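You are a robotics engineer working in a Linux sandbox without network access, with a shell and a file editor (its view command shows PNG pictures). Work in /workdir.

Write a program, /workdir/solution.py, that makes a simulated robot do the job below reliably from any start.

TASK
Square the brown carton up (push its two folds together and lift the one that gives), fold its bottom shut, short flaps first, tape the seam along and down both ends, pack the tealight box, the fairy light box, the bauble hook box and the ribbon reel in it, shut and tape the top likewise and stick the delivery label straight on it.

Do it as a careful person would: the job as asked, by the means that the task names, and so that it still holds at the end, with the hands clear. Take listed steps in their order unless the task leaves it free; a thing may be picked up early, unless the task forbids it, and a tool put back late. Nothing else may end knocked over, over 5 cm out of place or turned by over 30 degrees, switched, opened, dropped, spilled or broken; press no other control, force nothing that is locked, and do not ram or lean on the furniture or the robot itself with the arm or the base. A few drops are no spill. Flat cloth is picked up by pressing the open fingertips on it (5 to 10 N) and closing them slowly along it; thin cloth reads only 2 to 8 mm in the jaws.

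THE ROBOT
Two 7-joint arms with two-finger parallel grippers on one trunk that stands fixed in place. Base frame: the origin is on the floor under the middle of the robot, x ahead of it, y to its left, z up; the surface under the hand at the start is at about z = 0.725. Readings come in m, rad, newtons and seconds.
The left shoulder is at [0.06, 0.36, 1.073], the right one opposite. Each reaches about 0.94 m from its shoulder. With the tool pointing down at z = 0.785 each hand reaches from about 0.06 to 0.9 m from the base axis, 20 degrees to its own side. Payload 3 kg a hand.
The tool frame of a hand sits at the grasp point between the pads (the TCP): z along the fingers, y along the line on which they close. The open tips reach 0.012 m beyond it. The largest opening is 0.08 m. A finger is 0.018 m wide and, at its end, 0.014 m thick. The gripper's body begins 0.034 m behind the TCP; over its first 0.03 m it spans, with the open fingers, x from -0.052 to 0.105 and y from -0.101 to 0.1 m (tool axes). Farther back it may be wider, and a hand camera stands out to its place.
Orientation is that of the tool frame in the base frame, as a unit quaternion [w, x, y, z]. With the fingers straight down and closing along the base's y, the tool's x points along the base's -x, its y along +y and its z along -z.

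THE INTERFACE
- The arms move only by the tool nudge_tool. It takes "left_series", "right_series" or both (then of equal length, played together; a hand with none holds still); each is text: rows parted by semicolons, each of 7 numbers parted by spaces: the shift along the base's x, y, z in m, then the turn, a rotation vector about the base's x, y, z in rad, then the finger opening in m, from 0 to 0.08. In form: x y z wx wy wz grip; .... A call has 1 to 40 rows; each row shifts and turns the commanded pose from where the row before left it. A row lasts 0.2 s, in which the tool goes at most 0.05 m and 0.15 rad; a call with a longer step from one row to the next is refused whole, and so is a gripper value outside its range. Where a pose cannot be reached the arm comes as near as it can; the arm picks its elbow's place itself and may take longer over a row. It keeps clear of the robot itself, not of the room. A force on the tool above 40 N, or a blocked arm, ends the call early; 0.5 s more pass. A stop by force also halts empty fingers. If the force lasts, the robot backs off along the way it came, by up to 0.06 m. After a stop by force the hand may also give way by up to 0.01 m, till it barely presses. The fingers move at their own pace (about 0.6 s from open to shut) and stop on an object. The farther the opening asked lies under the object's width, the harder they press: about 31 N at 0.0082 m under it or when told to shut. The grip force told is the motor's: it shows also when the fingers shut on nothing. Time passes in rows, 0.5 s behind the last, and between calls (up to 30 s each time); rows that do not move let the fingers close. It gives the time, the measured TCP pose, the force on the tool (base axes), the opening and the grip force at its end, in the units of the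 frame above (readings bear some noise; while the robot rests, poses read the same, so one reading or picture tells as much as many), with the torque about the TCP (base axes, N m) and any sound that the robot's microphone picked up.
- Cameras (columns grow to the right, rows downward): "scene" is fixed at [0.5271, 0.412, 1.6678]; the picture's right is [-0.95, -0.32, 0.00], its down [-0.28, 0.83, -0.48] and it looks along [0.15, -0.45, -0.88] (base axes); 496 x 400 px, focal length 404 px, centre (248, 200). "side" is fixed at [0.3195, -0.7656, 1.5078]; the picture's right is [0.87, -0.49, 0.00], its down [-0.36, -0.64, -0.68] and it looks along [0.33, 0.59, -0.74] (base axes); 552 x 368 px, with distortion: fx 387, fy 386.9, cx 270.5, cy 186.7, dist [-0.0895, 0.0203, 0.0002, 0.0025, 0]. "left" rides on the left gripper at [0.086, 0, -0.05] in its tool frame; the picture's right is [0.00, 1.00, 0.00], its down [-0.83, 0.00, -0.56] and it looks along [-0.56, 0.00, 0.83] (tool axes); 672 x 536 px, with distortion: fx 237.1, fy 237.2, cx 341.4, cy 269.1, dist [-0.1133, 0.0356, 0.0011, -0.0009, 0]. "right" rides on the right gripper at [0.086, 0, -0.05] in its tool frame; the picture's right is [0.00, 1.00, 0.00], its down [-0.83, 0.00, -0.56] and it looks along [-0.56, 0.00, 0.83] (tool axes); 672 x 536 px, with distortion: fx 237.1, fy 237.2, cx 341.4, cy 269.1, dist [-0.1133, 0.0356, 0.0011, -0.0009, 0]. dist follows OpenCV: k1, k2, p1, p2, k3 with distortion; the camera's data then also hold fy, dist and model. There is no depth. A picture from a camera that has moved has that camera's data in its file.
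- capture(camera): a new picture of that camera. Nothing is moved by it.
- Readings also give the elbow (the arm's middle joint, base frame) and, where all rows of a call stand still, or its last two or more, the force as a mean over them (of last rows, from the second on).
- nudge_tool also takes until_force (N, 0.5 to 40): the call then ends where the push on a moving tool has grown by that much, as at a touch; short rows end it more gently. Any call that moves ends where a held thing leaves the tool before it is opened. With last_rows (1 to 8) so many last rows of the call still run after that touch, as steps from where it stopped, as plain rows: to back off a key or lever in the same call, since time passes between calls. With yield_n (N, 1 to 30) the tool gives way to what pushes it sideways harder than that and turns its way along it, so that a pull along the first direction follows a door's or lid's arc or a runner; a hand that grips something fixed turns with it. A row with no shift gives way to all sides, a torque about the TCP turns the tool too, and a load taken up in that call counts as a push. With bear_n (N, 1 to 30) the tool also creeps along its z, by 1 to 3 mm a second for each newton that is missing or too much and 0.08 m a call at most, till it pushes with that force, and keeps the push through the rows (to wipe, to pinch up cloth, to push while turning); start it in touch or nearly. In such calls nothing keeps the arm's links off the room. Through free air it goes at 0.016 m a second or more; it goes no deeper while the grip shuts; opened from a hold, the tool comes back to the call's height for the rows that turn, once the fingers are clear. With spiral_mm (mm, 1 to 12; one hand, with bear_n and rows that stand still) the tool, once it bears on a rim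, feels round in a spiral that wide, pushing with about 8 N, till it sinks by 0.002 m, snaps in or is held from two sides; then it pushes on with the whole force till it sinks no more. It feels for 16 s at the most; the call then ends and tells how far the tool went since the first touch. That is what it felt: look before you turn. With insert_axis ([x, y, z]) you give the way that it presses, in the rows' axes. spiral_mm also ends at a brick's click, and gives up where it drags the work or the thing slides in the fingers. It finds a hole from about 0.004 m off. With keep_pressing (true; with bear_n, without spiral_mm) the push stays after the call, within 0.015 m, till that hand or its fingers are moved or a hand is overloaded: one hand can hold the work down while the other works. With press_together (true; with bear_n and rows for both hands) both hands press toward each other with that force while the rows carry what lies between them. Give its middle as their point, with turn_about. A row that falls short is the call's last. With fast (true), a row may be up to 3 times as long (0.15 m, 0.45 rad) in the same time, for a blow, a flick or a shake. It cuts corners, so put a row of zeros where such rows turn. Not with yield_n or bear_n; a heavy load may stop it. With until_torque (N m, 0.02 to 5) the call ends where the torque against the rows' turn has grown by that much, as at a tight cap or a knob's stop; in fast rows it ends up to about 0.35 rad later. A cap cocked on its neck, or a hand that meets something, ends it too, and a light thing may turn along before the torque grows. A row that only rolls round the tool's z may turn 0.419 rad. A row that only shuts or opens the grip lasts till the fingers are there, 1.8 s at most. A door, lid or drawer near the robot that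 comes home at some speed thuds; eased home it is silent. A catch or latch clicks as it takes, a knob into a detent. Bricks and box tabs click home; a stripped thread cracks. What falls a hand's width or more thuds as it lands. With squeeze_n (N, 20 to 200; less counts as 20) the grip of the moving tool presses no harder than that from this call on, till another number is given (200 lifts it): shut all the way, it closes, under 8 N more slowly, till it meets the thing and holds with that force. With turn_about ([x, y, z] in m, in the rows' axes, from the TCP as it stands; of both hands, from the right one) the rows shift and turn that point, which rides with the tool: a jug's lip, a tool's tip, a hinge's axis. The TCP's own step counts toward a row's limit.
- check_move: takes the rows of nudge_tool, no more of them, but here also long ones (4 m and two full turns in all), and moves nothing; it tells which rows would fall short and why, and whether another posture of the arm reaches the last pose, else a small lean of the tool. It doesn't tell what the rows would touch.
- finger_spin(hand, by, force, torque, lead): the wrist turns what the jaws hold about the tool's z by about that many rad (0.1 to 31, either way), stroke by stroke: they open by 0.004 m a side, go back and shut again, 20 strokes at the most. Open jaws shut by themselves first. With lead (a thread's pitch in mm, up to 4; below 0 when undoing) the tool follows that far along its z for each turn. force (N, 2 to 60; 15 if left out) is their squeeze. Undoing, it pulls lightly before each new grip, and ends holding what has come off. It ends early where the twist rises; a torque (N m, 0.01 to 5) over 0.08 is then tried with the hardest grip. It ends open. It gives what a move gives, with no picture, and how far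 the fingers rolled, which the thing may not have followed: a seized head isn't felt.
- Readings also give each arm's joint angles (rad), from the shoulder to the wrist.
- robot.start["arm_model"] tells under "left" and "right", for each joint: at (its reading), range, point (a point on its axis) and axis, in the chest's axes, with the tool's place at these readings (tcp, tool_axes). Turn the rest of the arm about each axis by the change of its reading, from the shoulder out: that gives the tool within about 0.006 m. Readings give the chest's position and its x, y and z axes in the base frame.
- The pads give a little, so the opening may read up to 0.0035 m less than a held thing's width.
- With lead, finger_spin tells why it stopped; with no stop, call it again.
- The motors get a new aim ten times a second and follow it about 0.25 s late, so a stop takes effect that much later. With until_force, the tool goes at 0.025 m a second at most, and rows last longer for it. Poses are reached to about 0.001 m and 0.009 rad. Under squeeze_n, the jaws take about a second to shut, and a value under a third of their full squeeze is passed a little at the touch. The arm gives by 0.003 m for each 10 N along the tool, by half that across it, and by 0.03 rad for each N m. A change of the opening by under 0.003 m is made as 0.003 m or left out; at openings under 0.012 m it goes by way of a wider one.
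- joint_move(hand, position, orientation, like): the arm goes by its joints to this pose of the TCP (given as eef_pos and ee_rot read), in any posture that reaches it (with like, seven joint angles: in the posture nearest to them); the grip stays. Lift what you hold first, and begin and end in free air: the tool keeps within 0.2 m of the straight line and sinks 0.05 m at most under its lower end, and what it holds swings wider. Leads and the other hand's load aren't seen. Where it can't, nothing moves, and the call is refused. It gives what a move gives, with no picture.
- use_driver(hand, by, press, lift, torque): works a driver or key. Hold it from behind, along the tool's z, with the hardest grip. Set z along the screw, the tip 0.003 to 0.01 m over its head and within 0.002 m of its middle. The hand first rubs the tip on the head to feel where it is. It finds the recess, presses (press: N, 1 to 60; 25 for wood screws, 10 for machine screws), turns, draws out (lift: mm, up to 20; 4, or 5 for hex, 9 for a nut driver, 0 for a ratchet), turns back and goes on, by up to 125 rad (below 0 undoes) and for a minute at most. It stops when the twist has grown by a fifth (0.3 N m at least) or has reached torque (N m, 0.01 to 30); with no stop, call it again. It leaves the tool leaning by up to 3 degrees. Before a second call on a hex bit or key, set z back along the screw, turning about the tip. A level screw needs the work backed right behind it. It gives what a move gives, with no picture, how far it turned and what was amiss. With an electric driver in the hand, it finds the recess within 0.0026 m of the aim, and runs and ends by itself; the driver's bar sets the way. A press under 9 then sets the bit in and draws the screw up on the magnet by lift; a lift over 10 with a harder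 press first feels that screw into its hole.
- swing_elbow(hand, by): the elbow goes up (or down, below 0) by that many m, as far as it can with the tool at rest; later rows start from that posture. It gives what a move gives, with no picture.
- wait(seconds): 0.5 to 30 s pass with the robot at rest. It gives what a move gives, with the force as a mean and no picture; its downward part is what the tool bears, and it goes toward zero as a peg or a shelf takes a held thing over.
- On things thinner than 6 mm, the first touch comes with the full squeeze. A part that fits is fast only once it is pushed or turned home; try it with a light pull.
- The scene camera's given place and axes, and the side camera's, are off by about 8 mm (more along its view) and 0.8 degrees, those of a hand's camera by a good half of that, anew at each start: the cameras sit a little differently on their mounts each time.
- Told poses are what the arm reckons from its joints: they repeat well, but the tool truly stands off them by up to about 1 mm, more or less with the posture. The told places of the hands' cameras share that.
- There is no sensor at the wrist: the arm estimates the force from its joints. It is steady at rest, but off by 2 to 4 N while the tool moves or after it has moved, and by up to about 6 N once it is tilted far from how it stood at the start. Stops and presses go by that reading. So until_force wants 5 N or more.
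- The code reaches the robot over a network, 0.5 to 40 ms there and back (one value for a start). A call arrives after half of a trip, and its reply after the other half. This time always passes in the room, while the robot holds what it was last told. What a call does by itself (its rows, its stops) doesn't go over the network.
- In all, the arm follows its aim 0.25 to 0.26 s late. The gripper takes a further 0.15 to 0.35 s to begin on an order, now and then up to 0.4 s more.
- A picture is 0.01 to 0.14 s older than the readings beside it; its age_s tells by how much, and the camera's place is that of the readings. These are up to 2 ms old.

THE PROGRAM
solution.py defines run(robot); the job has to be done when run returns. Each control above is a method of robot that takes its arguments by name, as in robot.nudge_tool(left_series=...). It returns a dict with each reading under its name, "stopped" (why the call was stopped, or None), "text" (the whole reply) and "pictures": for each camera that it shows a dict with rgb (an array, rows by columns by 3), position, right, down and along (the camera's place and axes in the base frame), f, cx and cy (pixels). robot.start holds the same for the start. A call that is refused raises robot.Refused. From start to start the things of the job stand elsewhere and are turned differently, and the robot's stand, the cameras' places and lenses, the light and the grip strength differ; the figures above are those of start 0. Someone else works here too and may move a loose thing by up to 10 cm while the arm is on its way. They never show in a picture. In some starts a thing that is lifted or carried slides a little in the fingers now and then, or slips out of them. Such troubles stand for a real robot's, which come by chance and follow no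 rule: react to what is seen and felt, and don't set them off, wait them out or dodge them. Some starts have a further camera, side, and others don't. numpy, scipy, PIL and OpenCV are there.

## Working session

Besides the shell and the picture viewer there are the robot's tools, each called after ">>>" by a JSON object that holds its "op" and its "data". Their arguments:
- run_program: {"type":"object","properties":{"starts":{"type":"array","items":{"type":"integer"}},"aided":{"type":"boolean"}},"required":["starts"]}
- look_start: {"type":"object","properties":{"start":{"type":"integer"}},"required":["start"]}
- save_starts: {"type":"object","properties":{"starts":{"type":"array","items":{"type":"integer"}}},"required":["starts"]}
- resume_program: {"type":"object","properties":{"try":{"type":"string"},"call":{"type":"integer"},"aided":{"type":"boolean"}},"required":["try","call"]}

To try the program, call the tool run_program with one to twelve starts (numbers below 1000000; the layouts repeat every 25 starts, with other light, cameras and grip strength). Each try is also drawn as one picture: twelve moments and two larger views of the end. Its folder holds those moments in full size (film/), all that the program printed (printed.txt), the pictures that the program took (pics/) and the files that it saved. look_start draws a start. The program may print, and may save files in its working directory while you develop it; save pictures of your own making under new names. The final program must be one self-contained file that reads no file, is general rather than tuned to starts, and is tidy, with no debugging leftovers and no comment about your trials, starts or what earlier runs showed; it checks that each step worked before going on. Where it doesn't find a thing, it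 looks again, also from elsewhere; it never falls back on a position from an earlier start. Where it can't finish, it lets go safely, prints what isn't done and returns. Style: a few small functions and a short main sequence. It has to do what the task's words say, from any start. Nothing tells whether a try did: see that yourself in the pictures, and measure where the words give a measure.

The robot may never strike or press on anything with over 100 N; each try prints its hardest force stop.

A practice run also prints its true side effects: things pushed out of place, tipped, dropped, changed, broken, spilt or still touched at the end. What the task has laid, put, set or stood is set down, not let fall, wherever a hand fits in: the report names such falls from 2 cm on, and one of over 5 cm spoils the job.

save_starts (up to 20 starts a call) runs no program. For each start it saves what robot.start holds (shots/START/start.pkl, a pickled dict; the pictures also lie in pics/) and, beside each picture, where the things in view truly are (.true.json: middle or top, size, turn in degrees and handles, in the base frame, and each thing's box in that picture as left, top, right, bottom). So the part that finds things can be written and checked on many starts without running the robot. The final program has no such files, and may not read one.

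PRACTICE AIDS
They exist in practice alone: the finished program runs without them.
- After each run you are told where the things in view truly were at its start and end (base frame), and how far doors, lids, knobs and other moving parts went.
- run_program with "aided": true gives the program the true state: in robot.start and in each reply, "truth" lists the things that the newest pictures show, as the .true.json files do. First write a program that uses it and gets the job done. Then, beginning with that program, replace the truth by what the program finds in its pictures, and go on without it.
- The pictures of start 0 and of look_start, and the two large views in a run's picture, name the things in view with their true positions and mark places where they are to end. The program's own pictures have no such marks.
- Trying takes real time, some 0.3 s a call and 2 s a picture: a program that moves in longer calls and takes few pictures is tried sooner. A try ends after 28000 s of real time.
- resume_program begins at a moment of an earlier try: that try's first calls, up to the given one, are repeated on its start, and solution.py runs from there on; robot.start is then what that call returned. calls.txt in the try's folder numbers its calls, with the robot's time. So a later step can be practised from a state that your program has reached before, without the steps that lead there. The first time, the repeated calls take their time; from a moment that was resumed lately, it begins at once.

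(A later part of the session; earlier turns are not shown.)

View /workdir/v/a.png

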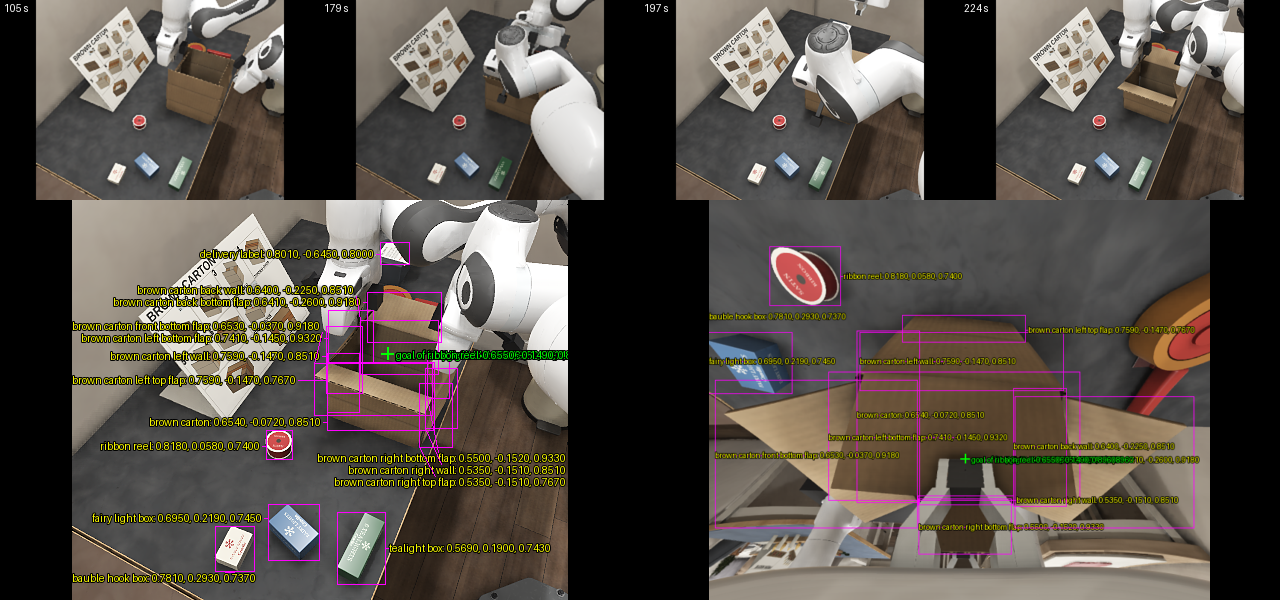

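```bash
cd /workdir; ls; ls dev; cat dev/base.py
```

```text
dev
fake.py
geo.py
kin.py
mont.py
pics
runs
shots
solution.py
start0
tab.py
v
base.py
e1.py
e2.py
e_flaps.py
e_label1.py
e_label2.py
e_square.py
e_tape1.py
e_tape2.py
gs.py
import time
import numpy as np
import cv2
from scipy.spatial.transform import Rotation as Rot
np.set_printoptions(suppress=True, linewidth=200)

def quat_R(q):
    return Rot.from_quat([q[1], q[2], q[3], q[0]]).as_matrix()

def R_quat(R):
    x, y, z, w = Rot.from_matrix(R).as_quat()
    return [w, x, y, z]

def rot(axis, deg):
    axis = np.asarray(axis, float)
    return Rot.from_rotvec(axis / np.linalg.norm(axis) * np.radians(deg)).as_matrix()

X, Y, Z = np.eye(3)
DOWN = np.diag([-1.0, 1.0, -1.0])
H = ('left', 'right')
def V(*a): return np.array(a, float)

class Bot:
    lax = False
    def __init__(s, robot):
        s.r = robot
        s.last = robot.start
        if 'left_eef_pos' not in s.last: s.last = robot.wait(seconds=0.5)
        s.grip = {h: min(0.08, max(0, s.last[h + '_width'] if s.last[h + '_finger_force'] < 5 else 0)) for h in H}
        s.cmd = {h: (s.pos(h), s.R(h)) for h in H}
    def pos(s, h): return np.array(s.last[h + '_eef_pos'])
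    def R(s, h): return quat_R(s.last[h + '_ee_rot'])
    def F(s, h): return np.array(s.last[h + '_ft_force'])
    def move(s, step=0.05, turn=0.14, kw={}, **ways):
        cur = dict(s.cmd)
        rows = {h: [] for h in ways}
        for k in range(max(len(w) for w in ways.values())):
            d = {}
            for h, way in ways.items():
                w = way[k] if k < len(way) else (None,)
                p, R = cur[h]
                p1 = p if w[0] is None else np.array(w[0], float)
                R1 = R if len(w) < 2 or w[1] is None else w[1]
                if len(w) > 2 and w[2] is not None: s.grip[h] = w[2]
                d[h] = (p1 - p, Rot.from_matrix(R1 @ R.T).as_rotvec()); cur[h] = (p1, R1)
            n = max(1, int(np.ceil(max(max(np.linalg.norm(v[0]) / (step * .98), np.linalg.norm(v[1]) / turn) for v in d.values()))))
            for h in d: rows[h] += [np.r_[d[h][0] / n, d[h][1] / n, s.grip[h]]] * n
        for i in range(0, len(next(iter(rows.values()))), 40):
            a = {h + '_series': '; '.join(' '.join(f'{x:.6f}' for x in r) for r in v[i:i + 40]) for h, v in rows.items()}
            s.last = s.r.nudge_tool(**a, **kw)
            if s.last['stopped']:
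                print('   stopped:', s.last['stopped'][:110])
                break
        short = [l for l in s.last['text'].split('\n') if 'short' in l]
        if short: print('   ', short[0][:200])
        if (short or s.last['stopped']) and not s.lax and 'until_force' not in kw: raise RuntimeError('abort')
        for h in ways:
            s.cmd[h] = (s.pos(h), s.R(h)) if s.last['stopped'] or short or 'bear_n' in kw or 'yield_n' in kw else cur[h]
        return s.last
    def go(s, h, p=None, R=None, g=None, step=0.05, turn=0.14, **kw):
        return s.move(step, turn, kw, **{h: [(p, R, g)]})
    def by(s, h, d, R=None, g=None, step=0.05, **kw):
        return s.go(h, s.cmd[h][0] + d, R, g, step, **kw)
    def wait(s, t): s.last = s.r.wait(seconds=t)
    def say(s, tag=''):
        o = tag
        for h in H:
            o += f" |{h[0]} {np.round(s.pos(h), 4)} F{np.round(s.F(h), 0).astype(int)} w{s.last[h + '_width']*1000:.1f}"
        print(o)

def look_pose(target, dirn, dist, right=None):
    a = np.array(dirn, float); a /= np.linalg.norm(a)
    r = np.array(right if right is not None else Y, float); r = r - a * (r @ a); r /= np.linalg.norm(r)
    d = np.cross(a, r)
    C = np.c_[r, d, a]
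    Ct = np.c_[[0, 1, 0], [-0.8268, 0, -0.5626], [-0.5626, 0, 0.8268]]
    R = C @ Ct.T
    return np.array(target) - a * dist - R @ np.array([0.086, 0, -0.05]), R

def truth(b):
    t = b.last.get('truth') or []
    return {x['name']: x for x in (t['things'] if isinstance(t, dict) else t)}

def show(b, tag='', extra=()):
    T = truth(b)
    o = tag
    for n, t in T.items():
        if n == 'brown carton' or n in extra: o += f" [{n[:8]} {t['centre']} y{t['yaw']:.0f} t{t['tilt']}]"
    o += ' ' + ' '.join(f"{''.join(w[0].upper() if i == 0 else w[:2] for i, w in enumerate(n.split()[2:4]))}={t['now']:.0f}" if 'flap' in n else f"{n.split()[2][0]}W={t['now']:.1f}" for n, t in sorted(T.items()) if 'now' in t)
    print(o)

def cap(b, cam, name=None):
    r = b.r.capture(camera=cam); b.last = dict(b.last, truth=r.get('truth'))
    pic = r['pictures'][cam]
    if name:
        import pickle
        cv2.imwrite(name + '.png', pic['rgb'][..., ::-1])
        pickle.dump(dict(pic), open(name + '.pkl', 'wb'))
    return pic

RO = V(-0.1888, -0.0342, 0)
def gunR(a, T=-X):
    a = np.radians(a); u = -Z * np.cos(a) + T * np.sin(a); v = -Z * np.sin(a) - T * np.cos(a)
    return np.c_[-u, v, np.cross(-u, v)]
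def gun(p, a, T=-X):
    R = gunR(a, T); return (np.array(p) - R @ RO, R)
def gsay(b, tag=''):
    R = b.R('right'); p = b.pos('right') + R @ RO
    t = truth(b).get('red tape gun')
    extra = [l for l in b.last['text'].split('\n') if 'sound' in l or 'heard' in l or 'microphone' in l]
    rel = (R.T @ (np.array(t['centre']) - b.pos('right'))).round(3) if t else None
    print(tag, 'roller', p.round(4), 'F', b.F('right').round(1), 'M', b.last['right_moment'], 'w', b.last['right_width'], 'Fl', b.F('left').round(), rel, extra)
def gsay(b, tag=''):
    R = b.R('right'); p = b.pos('right') + R @ RO
    T = truth(b)
    extra = [l[7:] for l in b.last['text'].split('\n') if 'heard' in l]
    print(tag, p.round(3), 'F', b.F('right').round().astype(int), 'My', b.last['right_moment'][1], 'w', b.last['right_width'], T.get('brown carton', {}).get('centre'), *extra)
```

```bash
cd /workdir; for f in e_square e_flaps e_tape1 e_tape2 e_label1 e_label2 e1; do echo "#### $f"; cat dev/$f.py; done
```

```text
#### e_square
def run(robot):
    b = Bot(robot)
    cap(b, 'right'); cap(b, 'side')
    zt = 0.725
    def W():
        T = truth(b)
        for n in ('left', 'right', 'back'):
            t = T.get(f'brown carton {n} wall')
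            if t: return (round(180 - t['now'], 1) if n == 'back' else t['now']), T.get('brown carton', {}).get('tilt')
    x = 0.659; y0 = 0.044
    e = V(0.009, 0, 0.012)
    def pose(th, phi=0, tl=15, tr=15, dy=0.0, lift=0.0, sq=0.002):
        p, s, t = np.radians([phi, th - phi, th])
        hb = V(x, y0 - 0.22 + dy, zt + 0.0035 + lift)
        fl = hb + 0.22 * V(0, np.cos(p), np.sin(p)); fr = hb + 0.15 * V(0, -np.cos(s), np.sin(s))
        RL = rot(X, -tl) @ rot(Z, 90) @ DOWN; RR = rot(X, tr) @ rot(Z, -90) @ DOWN
        fl[2] += 0.0016 * max(0, np.cos(t))
        fr += V(0, -0.001 * np.sin(t), -0.0025 * max(0, np.cos(t)))
        d = (fr - fl) / np.linalg.norm(fr - fl)
        return (fl + sq * d - RL @ e, RL, 0.05), (fr - sq * d - RR @ e, RR, 0.05)
    def play(P, tag, step=0.01, turn=0.05):
        b.move(step, turn, left=[p[0] for p in P], right=[p[1] for p in P])
        print(tag, W(), b.F('left').round(1), b.F('right').round(1))
    l, r = pose(2, sq=-0.01)
    b.move(left=[(l[0] + 0.06 * Z, l[1], 0.05), l], right=[(r[0] + 0.06 * Z, r[1], 0.05), r])
    for t, sq in ((2, 0.006), (6, 0.006), (6, 0.012), (10, 0.009), (15, 0.005)): play([pose(t, sq=sq)], t, 0.003)
    K = np.array([(15, 0, 15, 15, 0, 0, .005), (35, 0, 15, 15, 0, .008, .002), (55, 0, 37, 15, -.02, .008, .002), (85, 14, 55, 21, -.04, .008, .002), (110, 25, 73, 25, -.04, .008, .002), (135, 43, 80, 32, -.04, .008, .002),
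         (115, 62, 45, 48, 0.0, .008, .002), (100, 74, 25, 58, 0.03, .003, .002), (90, 78, 15, 58, 0.04, .0005, .002), (80, 72, 15, 54, 0.04, .0005, .002)])
    for k0, k1 in zip(K, K[1:]): play([pose(*(k0 + (k1 - k0) * s)) for s in np.linspace(0, 1, 6)[1:]], k1[0])
    b.move(0.01, left=[(b.cmd['left'][0] + V(0, 0.02, 0.03),)], right=[(b.cmd['right'][0] + V(0, -0.03, 0.01),)])
    b.move(left=[(b.cmd['left'][0] + V(0, 0.06, 0.03),)], right=[(b.cmd['right'][0] + V(0, -0.03, 0.12),)])
    cap(b, 'side', 's0'); show(b)
    T = truth(b); c = (np.array(T['brown carton']['centre']) + T['brown carton back wall']['centre']) / 2; print(c)
    def hold(C, a, half, g=0.06):
        return [(C + s * (half + 0.012) * Y, rot(Y, a) @ rot(X, -s * 90) @ rot(Z, s * 90) @ DOWN, g) for s in (1, -1)]
    C = V(c[0], c[1], 0.865)
    play([hold(C + 0.05 * Z, -90, 0.13), hold(C, -90, 0.10)], 'near', 0.04, 0.14)
    play([hold(C, -90, 0.0785 - 0.003)], 'grip', 0.005)
    cap(b, 'side', 's1')
    C2 = V(0.72, c[1], 0.93)
    play([hold(C + 0.06 * Z, -90, 0.0755)] + [hold(C2, a, 0.0755) for a in (-60, -30, 0)], 'roll', 0.02, 0.1)
    C2[2] = zt + 0.1255
    play([hold(C2, 0, 0.0755)], 'down'); cap(b, 'side', 's2')
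    play([hold(C2, 0, 0.10)], 'free', 0.005)
    play([hold(C2 + 0.02 * Z, 0, 0.16), [(C2 + V(0, s * 0.2, 0.2), rot(Z, s * 90) @ DOWN, 0.06) for s in (1, -1)]], 'up', 0.04, 0.14)
    cap(b, 'side', 's3'); show(b)
#### e_flaps
def run(robot):
    b = Bot(robot)
    cap(b, 'side'); cap(b, 'scene')
    cx, cy, rim = 0.645, -0.149, 0.9025
    def A(tag): 
        T = truth(b); print(tag, [T['brown carton ' + n]['now'] if 'brown carton ' + n in T else None for n in ('right bottom flap', 'left bottom flap', 'front bottom flap', 'back bottom flap', 'front top flap')], T.get('brown carton', {}).get('centre'), b.F('left').round(), b.F('right').round())
    up = lambda w, d: (w[0] + d, w[1], w[2])
    def on(out, a, r, R, g, inner=False):
        long_ = abs(out[1]) > 0.5
        t = np.radians(a); hinge = V(cx, cy, rim if long_ else rim - 0.0045) + out * (0.075 if long_ else 0.11)
        d = Z * np.cos(t) - out * np.sin(t); n = (out * np.cos(t) + Z * np.sin(t)) * (-1 if inner else 1)
        sup = 0.009 * abs(n @ R[:, 0]) + (0.012 + g / 2) * abs(n @ R[:, 1])
        return (hinge + r * d + n * (sup + (0 if inner else 0.0035)) - 0.012 * R[:, 2], R, g)
    side = lambda s, t: rot(X, -s * t) @ rot(Z, -s * 90) @ DOWN
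    out = lambda s, a: on(s * Y, a, 0.062, side(s, 10), 0.04, True)
    b.move(left=[up(out(1, -35), 0.08 * Z), out(1, -35)], right=[up(out(-1, -35), 0.08 * Z), out(-1, -35)])
    b.move(0.012, left=[out(1, a) for a in range(-40, -91, -5)], right=[out(-1, a) for a in range(-40, -91, -5)])
    b.move(0.02, left=[out(1, a) for a in range(-75, -29, 15)] + [up(out(1, -30), 0.09 * Z)], right=[out(-1, a) for a in range(-75, -29, 15)] + [up(out(-1, -30), 0.09 * Z)]); A('rest')
    short = lambda s, a: on(s * X, a, np.interp(a, [20, 115], [0.058, 0.045]), rot(Y, 0 if s > 0 else -25) @ (DOWN if s < 0 else rot(Z, 180) @ DOWN), 0.0)
    b.move(left=[(V(0.48, 0.0, 1.08), short(-1, 0)[1]), up(short(-1, 0), 0.08 * Z), short(-1, 0)], right=[(V(0.72, -0.33, 1.08), short(1, 0)[1]), up(short(1, 0), 0.08 * Z), short(1, 0)])
    b.move(0.01, left=[short(-1, a) for a in range(0, 106, 5)], right=[short(1, a) for a in range(0, 106, 5)]); A(105)
    b.move(0.015, left=[short(-1, a) for a in range(105, 29, -15)], right=[short(1, a) for a in range(105, 29, -15)]); A('rest')
    RH = rot(Z, 90) @ DOWN
    b.move(left=[(b.cmd['left'][0] + 0.08 * Z,), (V(cx, cy + 0.22, 1.05), side(1, 45), 0.05)], right=[(b.cmd['right'][0] + 0.08 * Z,), (V(cx + 0.05, cy - 0.08, 1.05), RH, 0.08)])
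    hold = V(cx, cy - 0.045, rim + 0.012 - 0.012)
    b.move(right=[(hold + 0.1 * Z,), (hold + 0.06 * Z,)]); b.go('right', hold, step=0.01); A('hold')
    long = lambda s, a, t=45: on(s * Y, a, np.interp(a, [-60, -20, 30, 90], [0.06, 0.06, 0.058, 0.045]), side(s, t), 0.05)
    b.move(left=[up(long(1, -50), V(0, 0.05, 0.06)), up(long(1, -50), V(0, 0.03, -0.005)), long(1, -50)])
    b.move(0.01, left=[long(1, a) for a in range(-45, 56, 5)]); A(55)
    b.move(right=[(hold + 0.1 * Z,), (V(cx, cy - 0.2, 1.03), side(-1, 45), 0.05)]); A('off')
    b.move(0.01, left=[long(1, a, np.interp(a, [55, 90], [45, 8])) for a in range(55, 91, 5)]); A(90)
    for k in range(5):
        if b.F('left')[2] > 9: break
        b.by('left', -0.002 * Z, step=0.003); A('press')
    b.move(right=[up(long(-1, -50), V(0, -0.05, 0.06)), up(long(-1, -50), V(0, -0.03, -0.005)), long(-1, -50)])
    for a0, a1 in ((-45, 0), (0, 40), (40, 95)):
        b.move(0.01, right=[long(-1, a) for a in range(a0, a1 + 1, 5)]); A(a1)
    b.wait(5); A('wait')
    b.move(0.012, left=[long(1, a, 8) for a in range(90, 19, -10)] + [up(long(1, 20, 8), V(0, 0.05, 0.08))], right=[long(-1, a) for a in range(90, 19, -10)] + [up(long(-1, 20), V(0, -0.1, 0.1))])
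    A('end')
    RL = rot(Y, -12) @ DOWN
    b.move(left=[(V(cx - 0.05, cy + 0.1, 1.05), RL, 0.08), (V(cx - 0.05, cy, 1.0),)], right=[(V(0.67, -0.5, 0.95), DOWN, 0.06)])
    cap(b, 'side', 's0'); cap(b, 'left', 's1'); A('over')
#### e_tape1
def gsay(b, tag=''):
    R = b.R('right'); p = b.pos('right') + R @ RO
    T = truth(b)
    extra = [l[7:] for l in b.last['text'].split('\n') if 'heard' in l]
    print(tag, p.round(3), 'F', b.F('right').round().astype(int), 'My', b.last['right_moment'][1], 'w', b.last['right_width'], T.get('brown carton', {}).get('centre'), *extra)
def run(robot):
    b = Bot(robot)
    cap(b, 'scene')
    cx, cy, rim = 0.630, -0.141, 0.9025
    top = rim + 0.0018
    def A(tag): 
        T = truth(b); print(tag, [T['brown carton ' + n]['now'] if 'brown carton ' + n in T else None for n in ('front bottom flap', 'back bottom flap', 'front top flap')], T.get('brown carton', {}).get('centre'), b.F('left').round())
    RL = rot(Y, -12) @ DOWN
    def both(a, r):
        t = np.radians(a); y = 0.075 - r * np.sin(t) + 0.0018 * np.cos(t); z = rim + r * np.cos(t) + 0.0018 * np.sin(t)
        return (V(cx - 0.05, cy + 0.0015, z) - 0.012 * RL[:, 2], RL, min(0.08, 2 * y))
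    b.move(left=[both(40, 0.058)])
    b.move(0.006, left=[both(a, np.interp(a, [40, 90], [0.058, 0.05])) for a in range(45, 91, 5)])
    b.by('left', -0.008 * Z, step=0.003); A('press')
    xf, xn = 0.743, 0.516
    P = lambda x, z, a: gun(V(x, cy - 0.028 * (x - cx), z), a)
    b.move(right=[gun(V(xf + 0.04, cy - 0.12, 0.95), 10), P(xf + 0.04, 0.93, 10), P(xf + 0.03, top - 0.05, 10)]); gsay(b, 'near')
    b.move(0.005, right=[P(xf + 0.005, top - 0.05, 10)]); gsay(b, 'wall')
    b.move(0.005, right=[P(xf + 0.005, top, 10)]); gsay(b, 'up')
    b.move(0.004, right=[P(xf + 0.005 * np.cos(t), top + 0.011 * np.sin(t), 10) for t in np.radians([30, 60, 90])] + [P(xf - 0.005, top + 0.010, 5), P(xf - 0.015, top + 0.007, -5)]); gsay(b, 'corner')
    b.move(0.005, right=[P(xf - 0.04, top + 0.007, -15)]); gsay(b, 'top')
    b.move(left=[(b.cmd['left'][0] + 0.05 * Z,), (V(cx - 0.05, cy + 0.22, 1.0),)]); A('left off'); gsay(b)
    for x in (cx, cx - 0.05):
        b.move(0.008, right=[P(x, top + 0.007, -20)]); gsay(b, 'top')
    b.move(0.008, right=[P(xn + 0.015, top + 0.007, -40)]); gsay(b, 'end')
    R2 = rot(X, -12) @ rot(Z, -90) @ DOWN
    b.move(left=[(V(cx + 0.05, cy + 0.2, 0.98), R2, 0.04), (V(cx + 0.05, cy + 0.045, 0.98),), (V(cx + 0.05, cy + 0.045, top + 0.02),)])
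    b.move(0.004, left=[(V(cx + 0.05, cy + 0.045, top + 0.012 - 0.005),)]); A('held')
    b.move(0.004, right=[P(xn - 0.005 * np.cos(t), top + 0.009 * np.sin(t), -50) for t in np.radians([90, 60, 30, 0])]); gsay(b, 'corner')
    for dz in (0.025, 0.05):
        b.move(0.005, right=[P(xn - 0.005, top - dz, -50)]); gsay(b, 'down')
    cap(b, 'scene', 's0'); cap(b, 'side', 's1')
    for a in (-40, -30, -20):
        gap = max(0.012, 0.0288 * np.sin(np.radians(a + 90 - 25.5)))
        b.move(0.005, right=[P(xn - gap + 0.007, top - 0.05, a)]); gsay(b, a)
    b.move(0.005, right=[P(xn - 0.03, top - 0.05, -20)]); gsay(b, 'off')
    b.move(0.005, right=[P(xn - 0.06, top - 0.05, -20)]); gsay(b, 'off')
    cap(b, 'scene', 's2'); cap(b, 'side', 's3'); print([k for k in truth(b) if 'brown' not in k])
#### e_tape2
def run(robot):
    b = Bot(robot)
    cap(b, 'scene')
    cx, cy, rim = 0.630, -0.141, 0.9025
    top = rim + 0.0018
    xf, xn = 0.743, 0.516
    P = lambda x, z, a: gun(V(x, cy - 0.028 * (x - cx), z), a)
    b.cmd['right'] = P(cx - 0.05, top + 0.007, -20)
    b.move(0.008, right=[P(xn + 0.008, top + 0.008, -20)]); gsay(b, 'end')
    R2 = rot(X, -12) @ rot(Z, -90) @ DOWN
    b.move(left=[(V(cx + 0.06, cy + 0.2, 0.98), R2, 0.04), (V(cx + 0.06, cy + 0.05, 0.98),), (V(cx + 0.06, cy + 0.05, top + 0.02),)])
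    b.move(0.004, left=[(V(cx + 0.06, cy + 0.05, top + 0.012 - 0.005),)])
    b.move(0.004, right=[P(xn, top + 0.011, -20), P(xn - 0.006, top + 0.010, -35), P(xn - 0.012, top + 0.006, -50)]); gsay(b, 'corner')
    b.move(0.004, right=[P(xn - 0.012, top - 0.002, -50), P(xn - 0.005, top - 0.004, -50)]); gsay(b, 'corner')
    for dz in (0.025, 0.05):
        b.move(0.005, right=[P(xn - 0.005, top - dz, -50)]); gsay(b, 'down')
    cap(b, 'scene', 's0'); cap(b, 'side', 's1')
    for a in (-40, -30, -20):
        gap = max(0.012, 0.0288 * np.sin(np.radians(a + 90 - 25.5)))
        b.move(0.005, right=[P(xn - gap + 0.007, top - 0.05, a)]); gsay(b, a)
    b.move(0.005, right=[P(xn - 0.03, top - 0.05, -20)]); gsay(b, 'off')
    b.move(0.005, right=[P(xn - 0.06, top - 0.05, -20)]); gsay(b, 'off')
    p, R = look_pose(V(xn - 0.03, cy, top - 0.04), (0.45, -1, -0.45), 0.22, -X)
    b.move(left=[(V(cx + 0.06, cy + 0.06, 1.0),), (V(cx - 0.1, cy + 0.25, 1.02),), (p, R)])
    cap(b, 'left', 's2'); cap(b, 'side', 's3'); print([k for k in truth(b) if 'brown' not in k])
#### e_label1
def run(robot):
    b = Bot(robot)
    def L(tag):
        t = truth(b).get('delivery label'); extra = [l[7:] for l in b.last['text'].split('\n') if 'heard' in l]
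        print(tag, b.pos('right').round(3), b.F('right').round(1), b.last['right_width'], t and (t['centre'], t['yaw'], t['tilt'], t['foot_top_z']), *extra)
    R = lambda be: rot(Y, be - 90) @ rot(Z, 90) @ DOWN
    tip = lambda p, be, g=None: (np.array(p) - 0.012 * R(be)[:, 2], R(be), g)
    e = V(0.744, -0.645, 0.80)
    b.move(right=[tip(e + V(-0.06, 0, 0.12), 60, 0.03), tip(e + V(-0.03, 0, 0.0), 33)]); cap(b, 'right', 's0'); cap(b, 'side')
    b.move(0.01, right=[tip(e + V(0.018, 0, 0), 33)]); L('in')
    b.go('right', g=0.0); L('shut'); cap(b, 'right', 's1')
    for k in range(1, 6):
        b.move(0.005, right=[tip(e + V(0.018 - 0.004 * k, 0, 0.016 * k), 33)]); L(k)
        if k == 2: cap(b, 'right', 's2')
    cap(b, 'right', 's3'); cap(b, 'side', 's4')
    b.move(0.01, right=[tip(e + V(-0.03, 0, 0.14), 33)]); L('up'); b.wait(2); L('up')
    cap(b, 'right', 's5'); cap(b, 'side', 's6')
#### e_label2
def run(robot):
    b = Bot(robot); cap(b, 'scene')
    def L(tag):
        t = truth(b).get('delivery label'); extra = [l[7:] for l in b.last['text'].split('\n') if 'heard' in l]
        print(tag, b.pos('right').round(3), b.F('right').round(1), b.last['right_width'], t and (t['centre'], t['yaw'], t['tilt'], t['foot_top_z']), *extra)
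    R = lambda be: rot(Y, be - 90) @ rot(Z, 90) @ DOWN
    tip = lambda p, be, g=None: (np.array(p) - 0.012 * R(be)[:, 2], R(be), g)
    cx, cy, top = 0.632, -0.14, 0.9043
    E = V(cx + 0.057, cy - 0.03, top)
    d = lambda a: V(-np.cos(np.radians(a)), 0, np.sin(np.radians(a)))
    p, RL = look_pose(V(cx, cy - 0.03, top), (0, -1, -0.7), 0.25, -X)
    b.move(right=[tip(V(0.66, -0.5, 1.05), 35), tip(E + 0.096 * d(45) + 0.04 * Z, 35), tip(E + 0.096 * d(45) + 0.003 * Z, 35)], left=[(V(cx, cy + 0.25, 1.1), rot(Z, -90) @ DOWN), (V(cx, cy + 0.2, 1.03), rot(X, -30) @ rot(Z, -90) @ DOWN)]); cap(b, 'left'); L('over')
    def lay(s):
        a1, a2, a3 = 52 * (1 - s) ** 2, 46 * (1 - s), 35 + 15 * s
        return tip(E + 0.038 * d(a1) + 0.038 * d(a2) + 0.02 * d(a3), a3)
    for s in (0.25, 0.5, 0.75, 1):
        b.move(0.004, right=[lay(s - 0.125), lay(s)]); L(s)
    cap(b, 'left', 's0'); cap(b, 'right', 's1')
    b.by('right', -0.002 * Z); L('press'); b.by('right', 0.002 * Z)
    b.go('right', g=0.008); L('open'); cap(b, 'right', 's2')
    for k in range(3):
        b.by('right', 0.01 * d(35), step=0.004); L('back')
    cap(b, 'left', 's3')
    b.by('right', 0.06 * d(50), step=0.01); L('away'); b.wait(2); L('away')
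    cap(b, 'left', 's4'); cap(b, 'right', 's5')
#### e1
def run(robot):
    b = Bot(robot)
    cap(b, 'side'); cap(b, 'scene')
    cx, cy, rim = 0.645, -0.149, 0.9025
    def A(tag): 
        T = truth(b); print(tag, [T['brown carton ' + n]['now'] if 'brown carton ' + n in T else None for n in ('right bottom flap', 'left bottom flap', 'front bottom flap', 'back bottom flap', 'left wall')], T.get('brown carton', {}).get('centre'), b.F('left').round(), b.F('right').round())
    up = lambda w, d: (w[0] + d, w[1], w[2])
    def on(out, a, r, R, g, inner=False):
        long_ = abs(out[1]) > 0.5
        t = np.radians(a); hinge = V(cx, cy, rim if long_ else rim - 0.0045) + out * (0.075 if long_ else 0.11)
        d = Z * np.cos(t) - out * np.sin(t); n = (out * np.cos(t) + Z * np.sin(t)) * (-1 if inner else 1)
        sup = 0.009 * abs(n @ R[:, 0]) + (0.012 + g / 2) * abs(n @ R[:, 1])
        return (hinge + r * d + n * (sup + (0 if inner else 0.0)) - 0.012 * R[:, 2], R, g)
    side = lambda s, t: rot(X, -s * t) @ rot(Z, -s * 90) @ DOWN
    out = lambda s, a: on(s * Y, a, 0.062, side(s, 10), 0.04, True)
    b.move(left=[up(out(1, -35), 0.08 * Z), out(1, -35)], right=[up(out(-1, -35), 0.08 * Z), out(-1, -35)])
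    b.move(0.012, left=[out(1, a) for a in range(-40, -111, -5)], right=[out(-1, a) for a in range(-40, -111, -5)]); b.wait(10)
    b.move(0.02, left=[out(1, a) for a in range(-95, -39, 15)] + [up(out(1, -40), 0.09 * Z)], right=[out(-1, a) for a in range(-95, -39, 15)] + [up(out(-1, -40), 0.09 * Z)]); A('rest')
    short = lambda s, a: on(s * X, a, np.interp(a, [20, 90, 135], [0.058, 0.05, 0.04]), rot(Y, s * 5) @ (DOWN if s < 0 else rot(Z, 180) @ DOWN), 0.0)
    b.move(left=[(V(0.48, 0.0, 1.08), short(-1, 0)[1]), up(short(-1, 0), 0.08 * Z), short(-1, 0)], right=[(V(0.72, -0.33, 1.08), short(1, 0)[1]), up(short(1, 0), 0.08 * Z), short(1, 0)])
    def fold(a0, a1): b.move(0.01, left=[short(-1, a) for a in np.linspace(a0, a1, 12)], right=[short(1, a) for a in np.linspace(a0, a1, 12)])
    fold(0, 110); A(110); fold(110, 140); A(140)
    for t in (0.5, 10, 20, 30):
        b.wait(t); A(f'held {t}'); fold(140, 60); A('rest'); fold(60, 140)
    fold(140, 60); b.wait(20); A('rest later')
```

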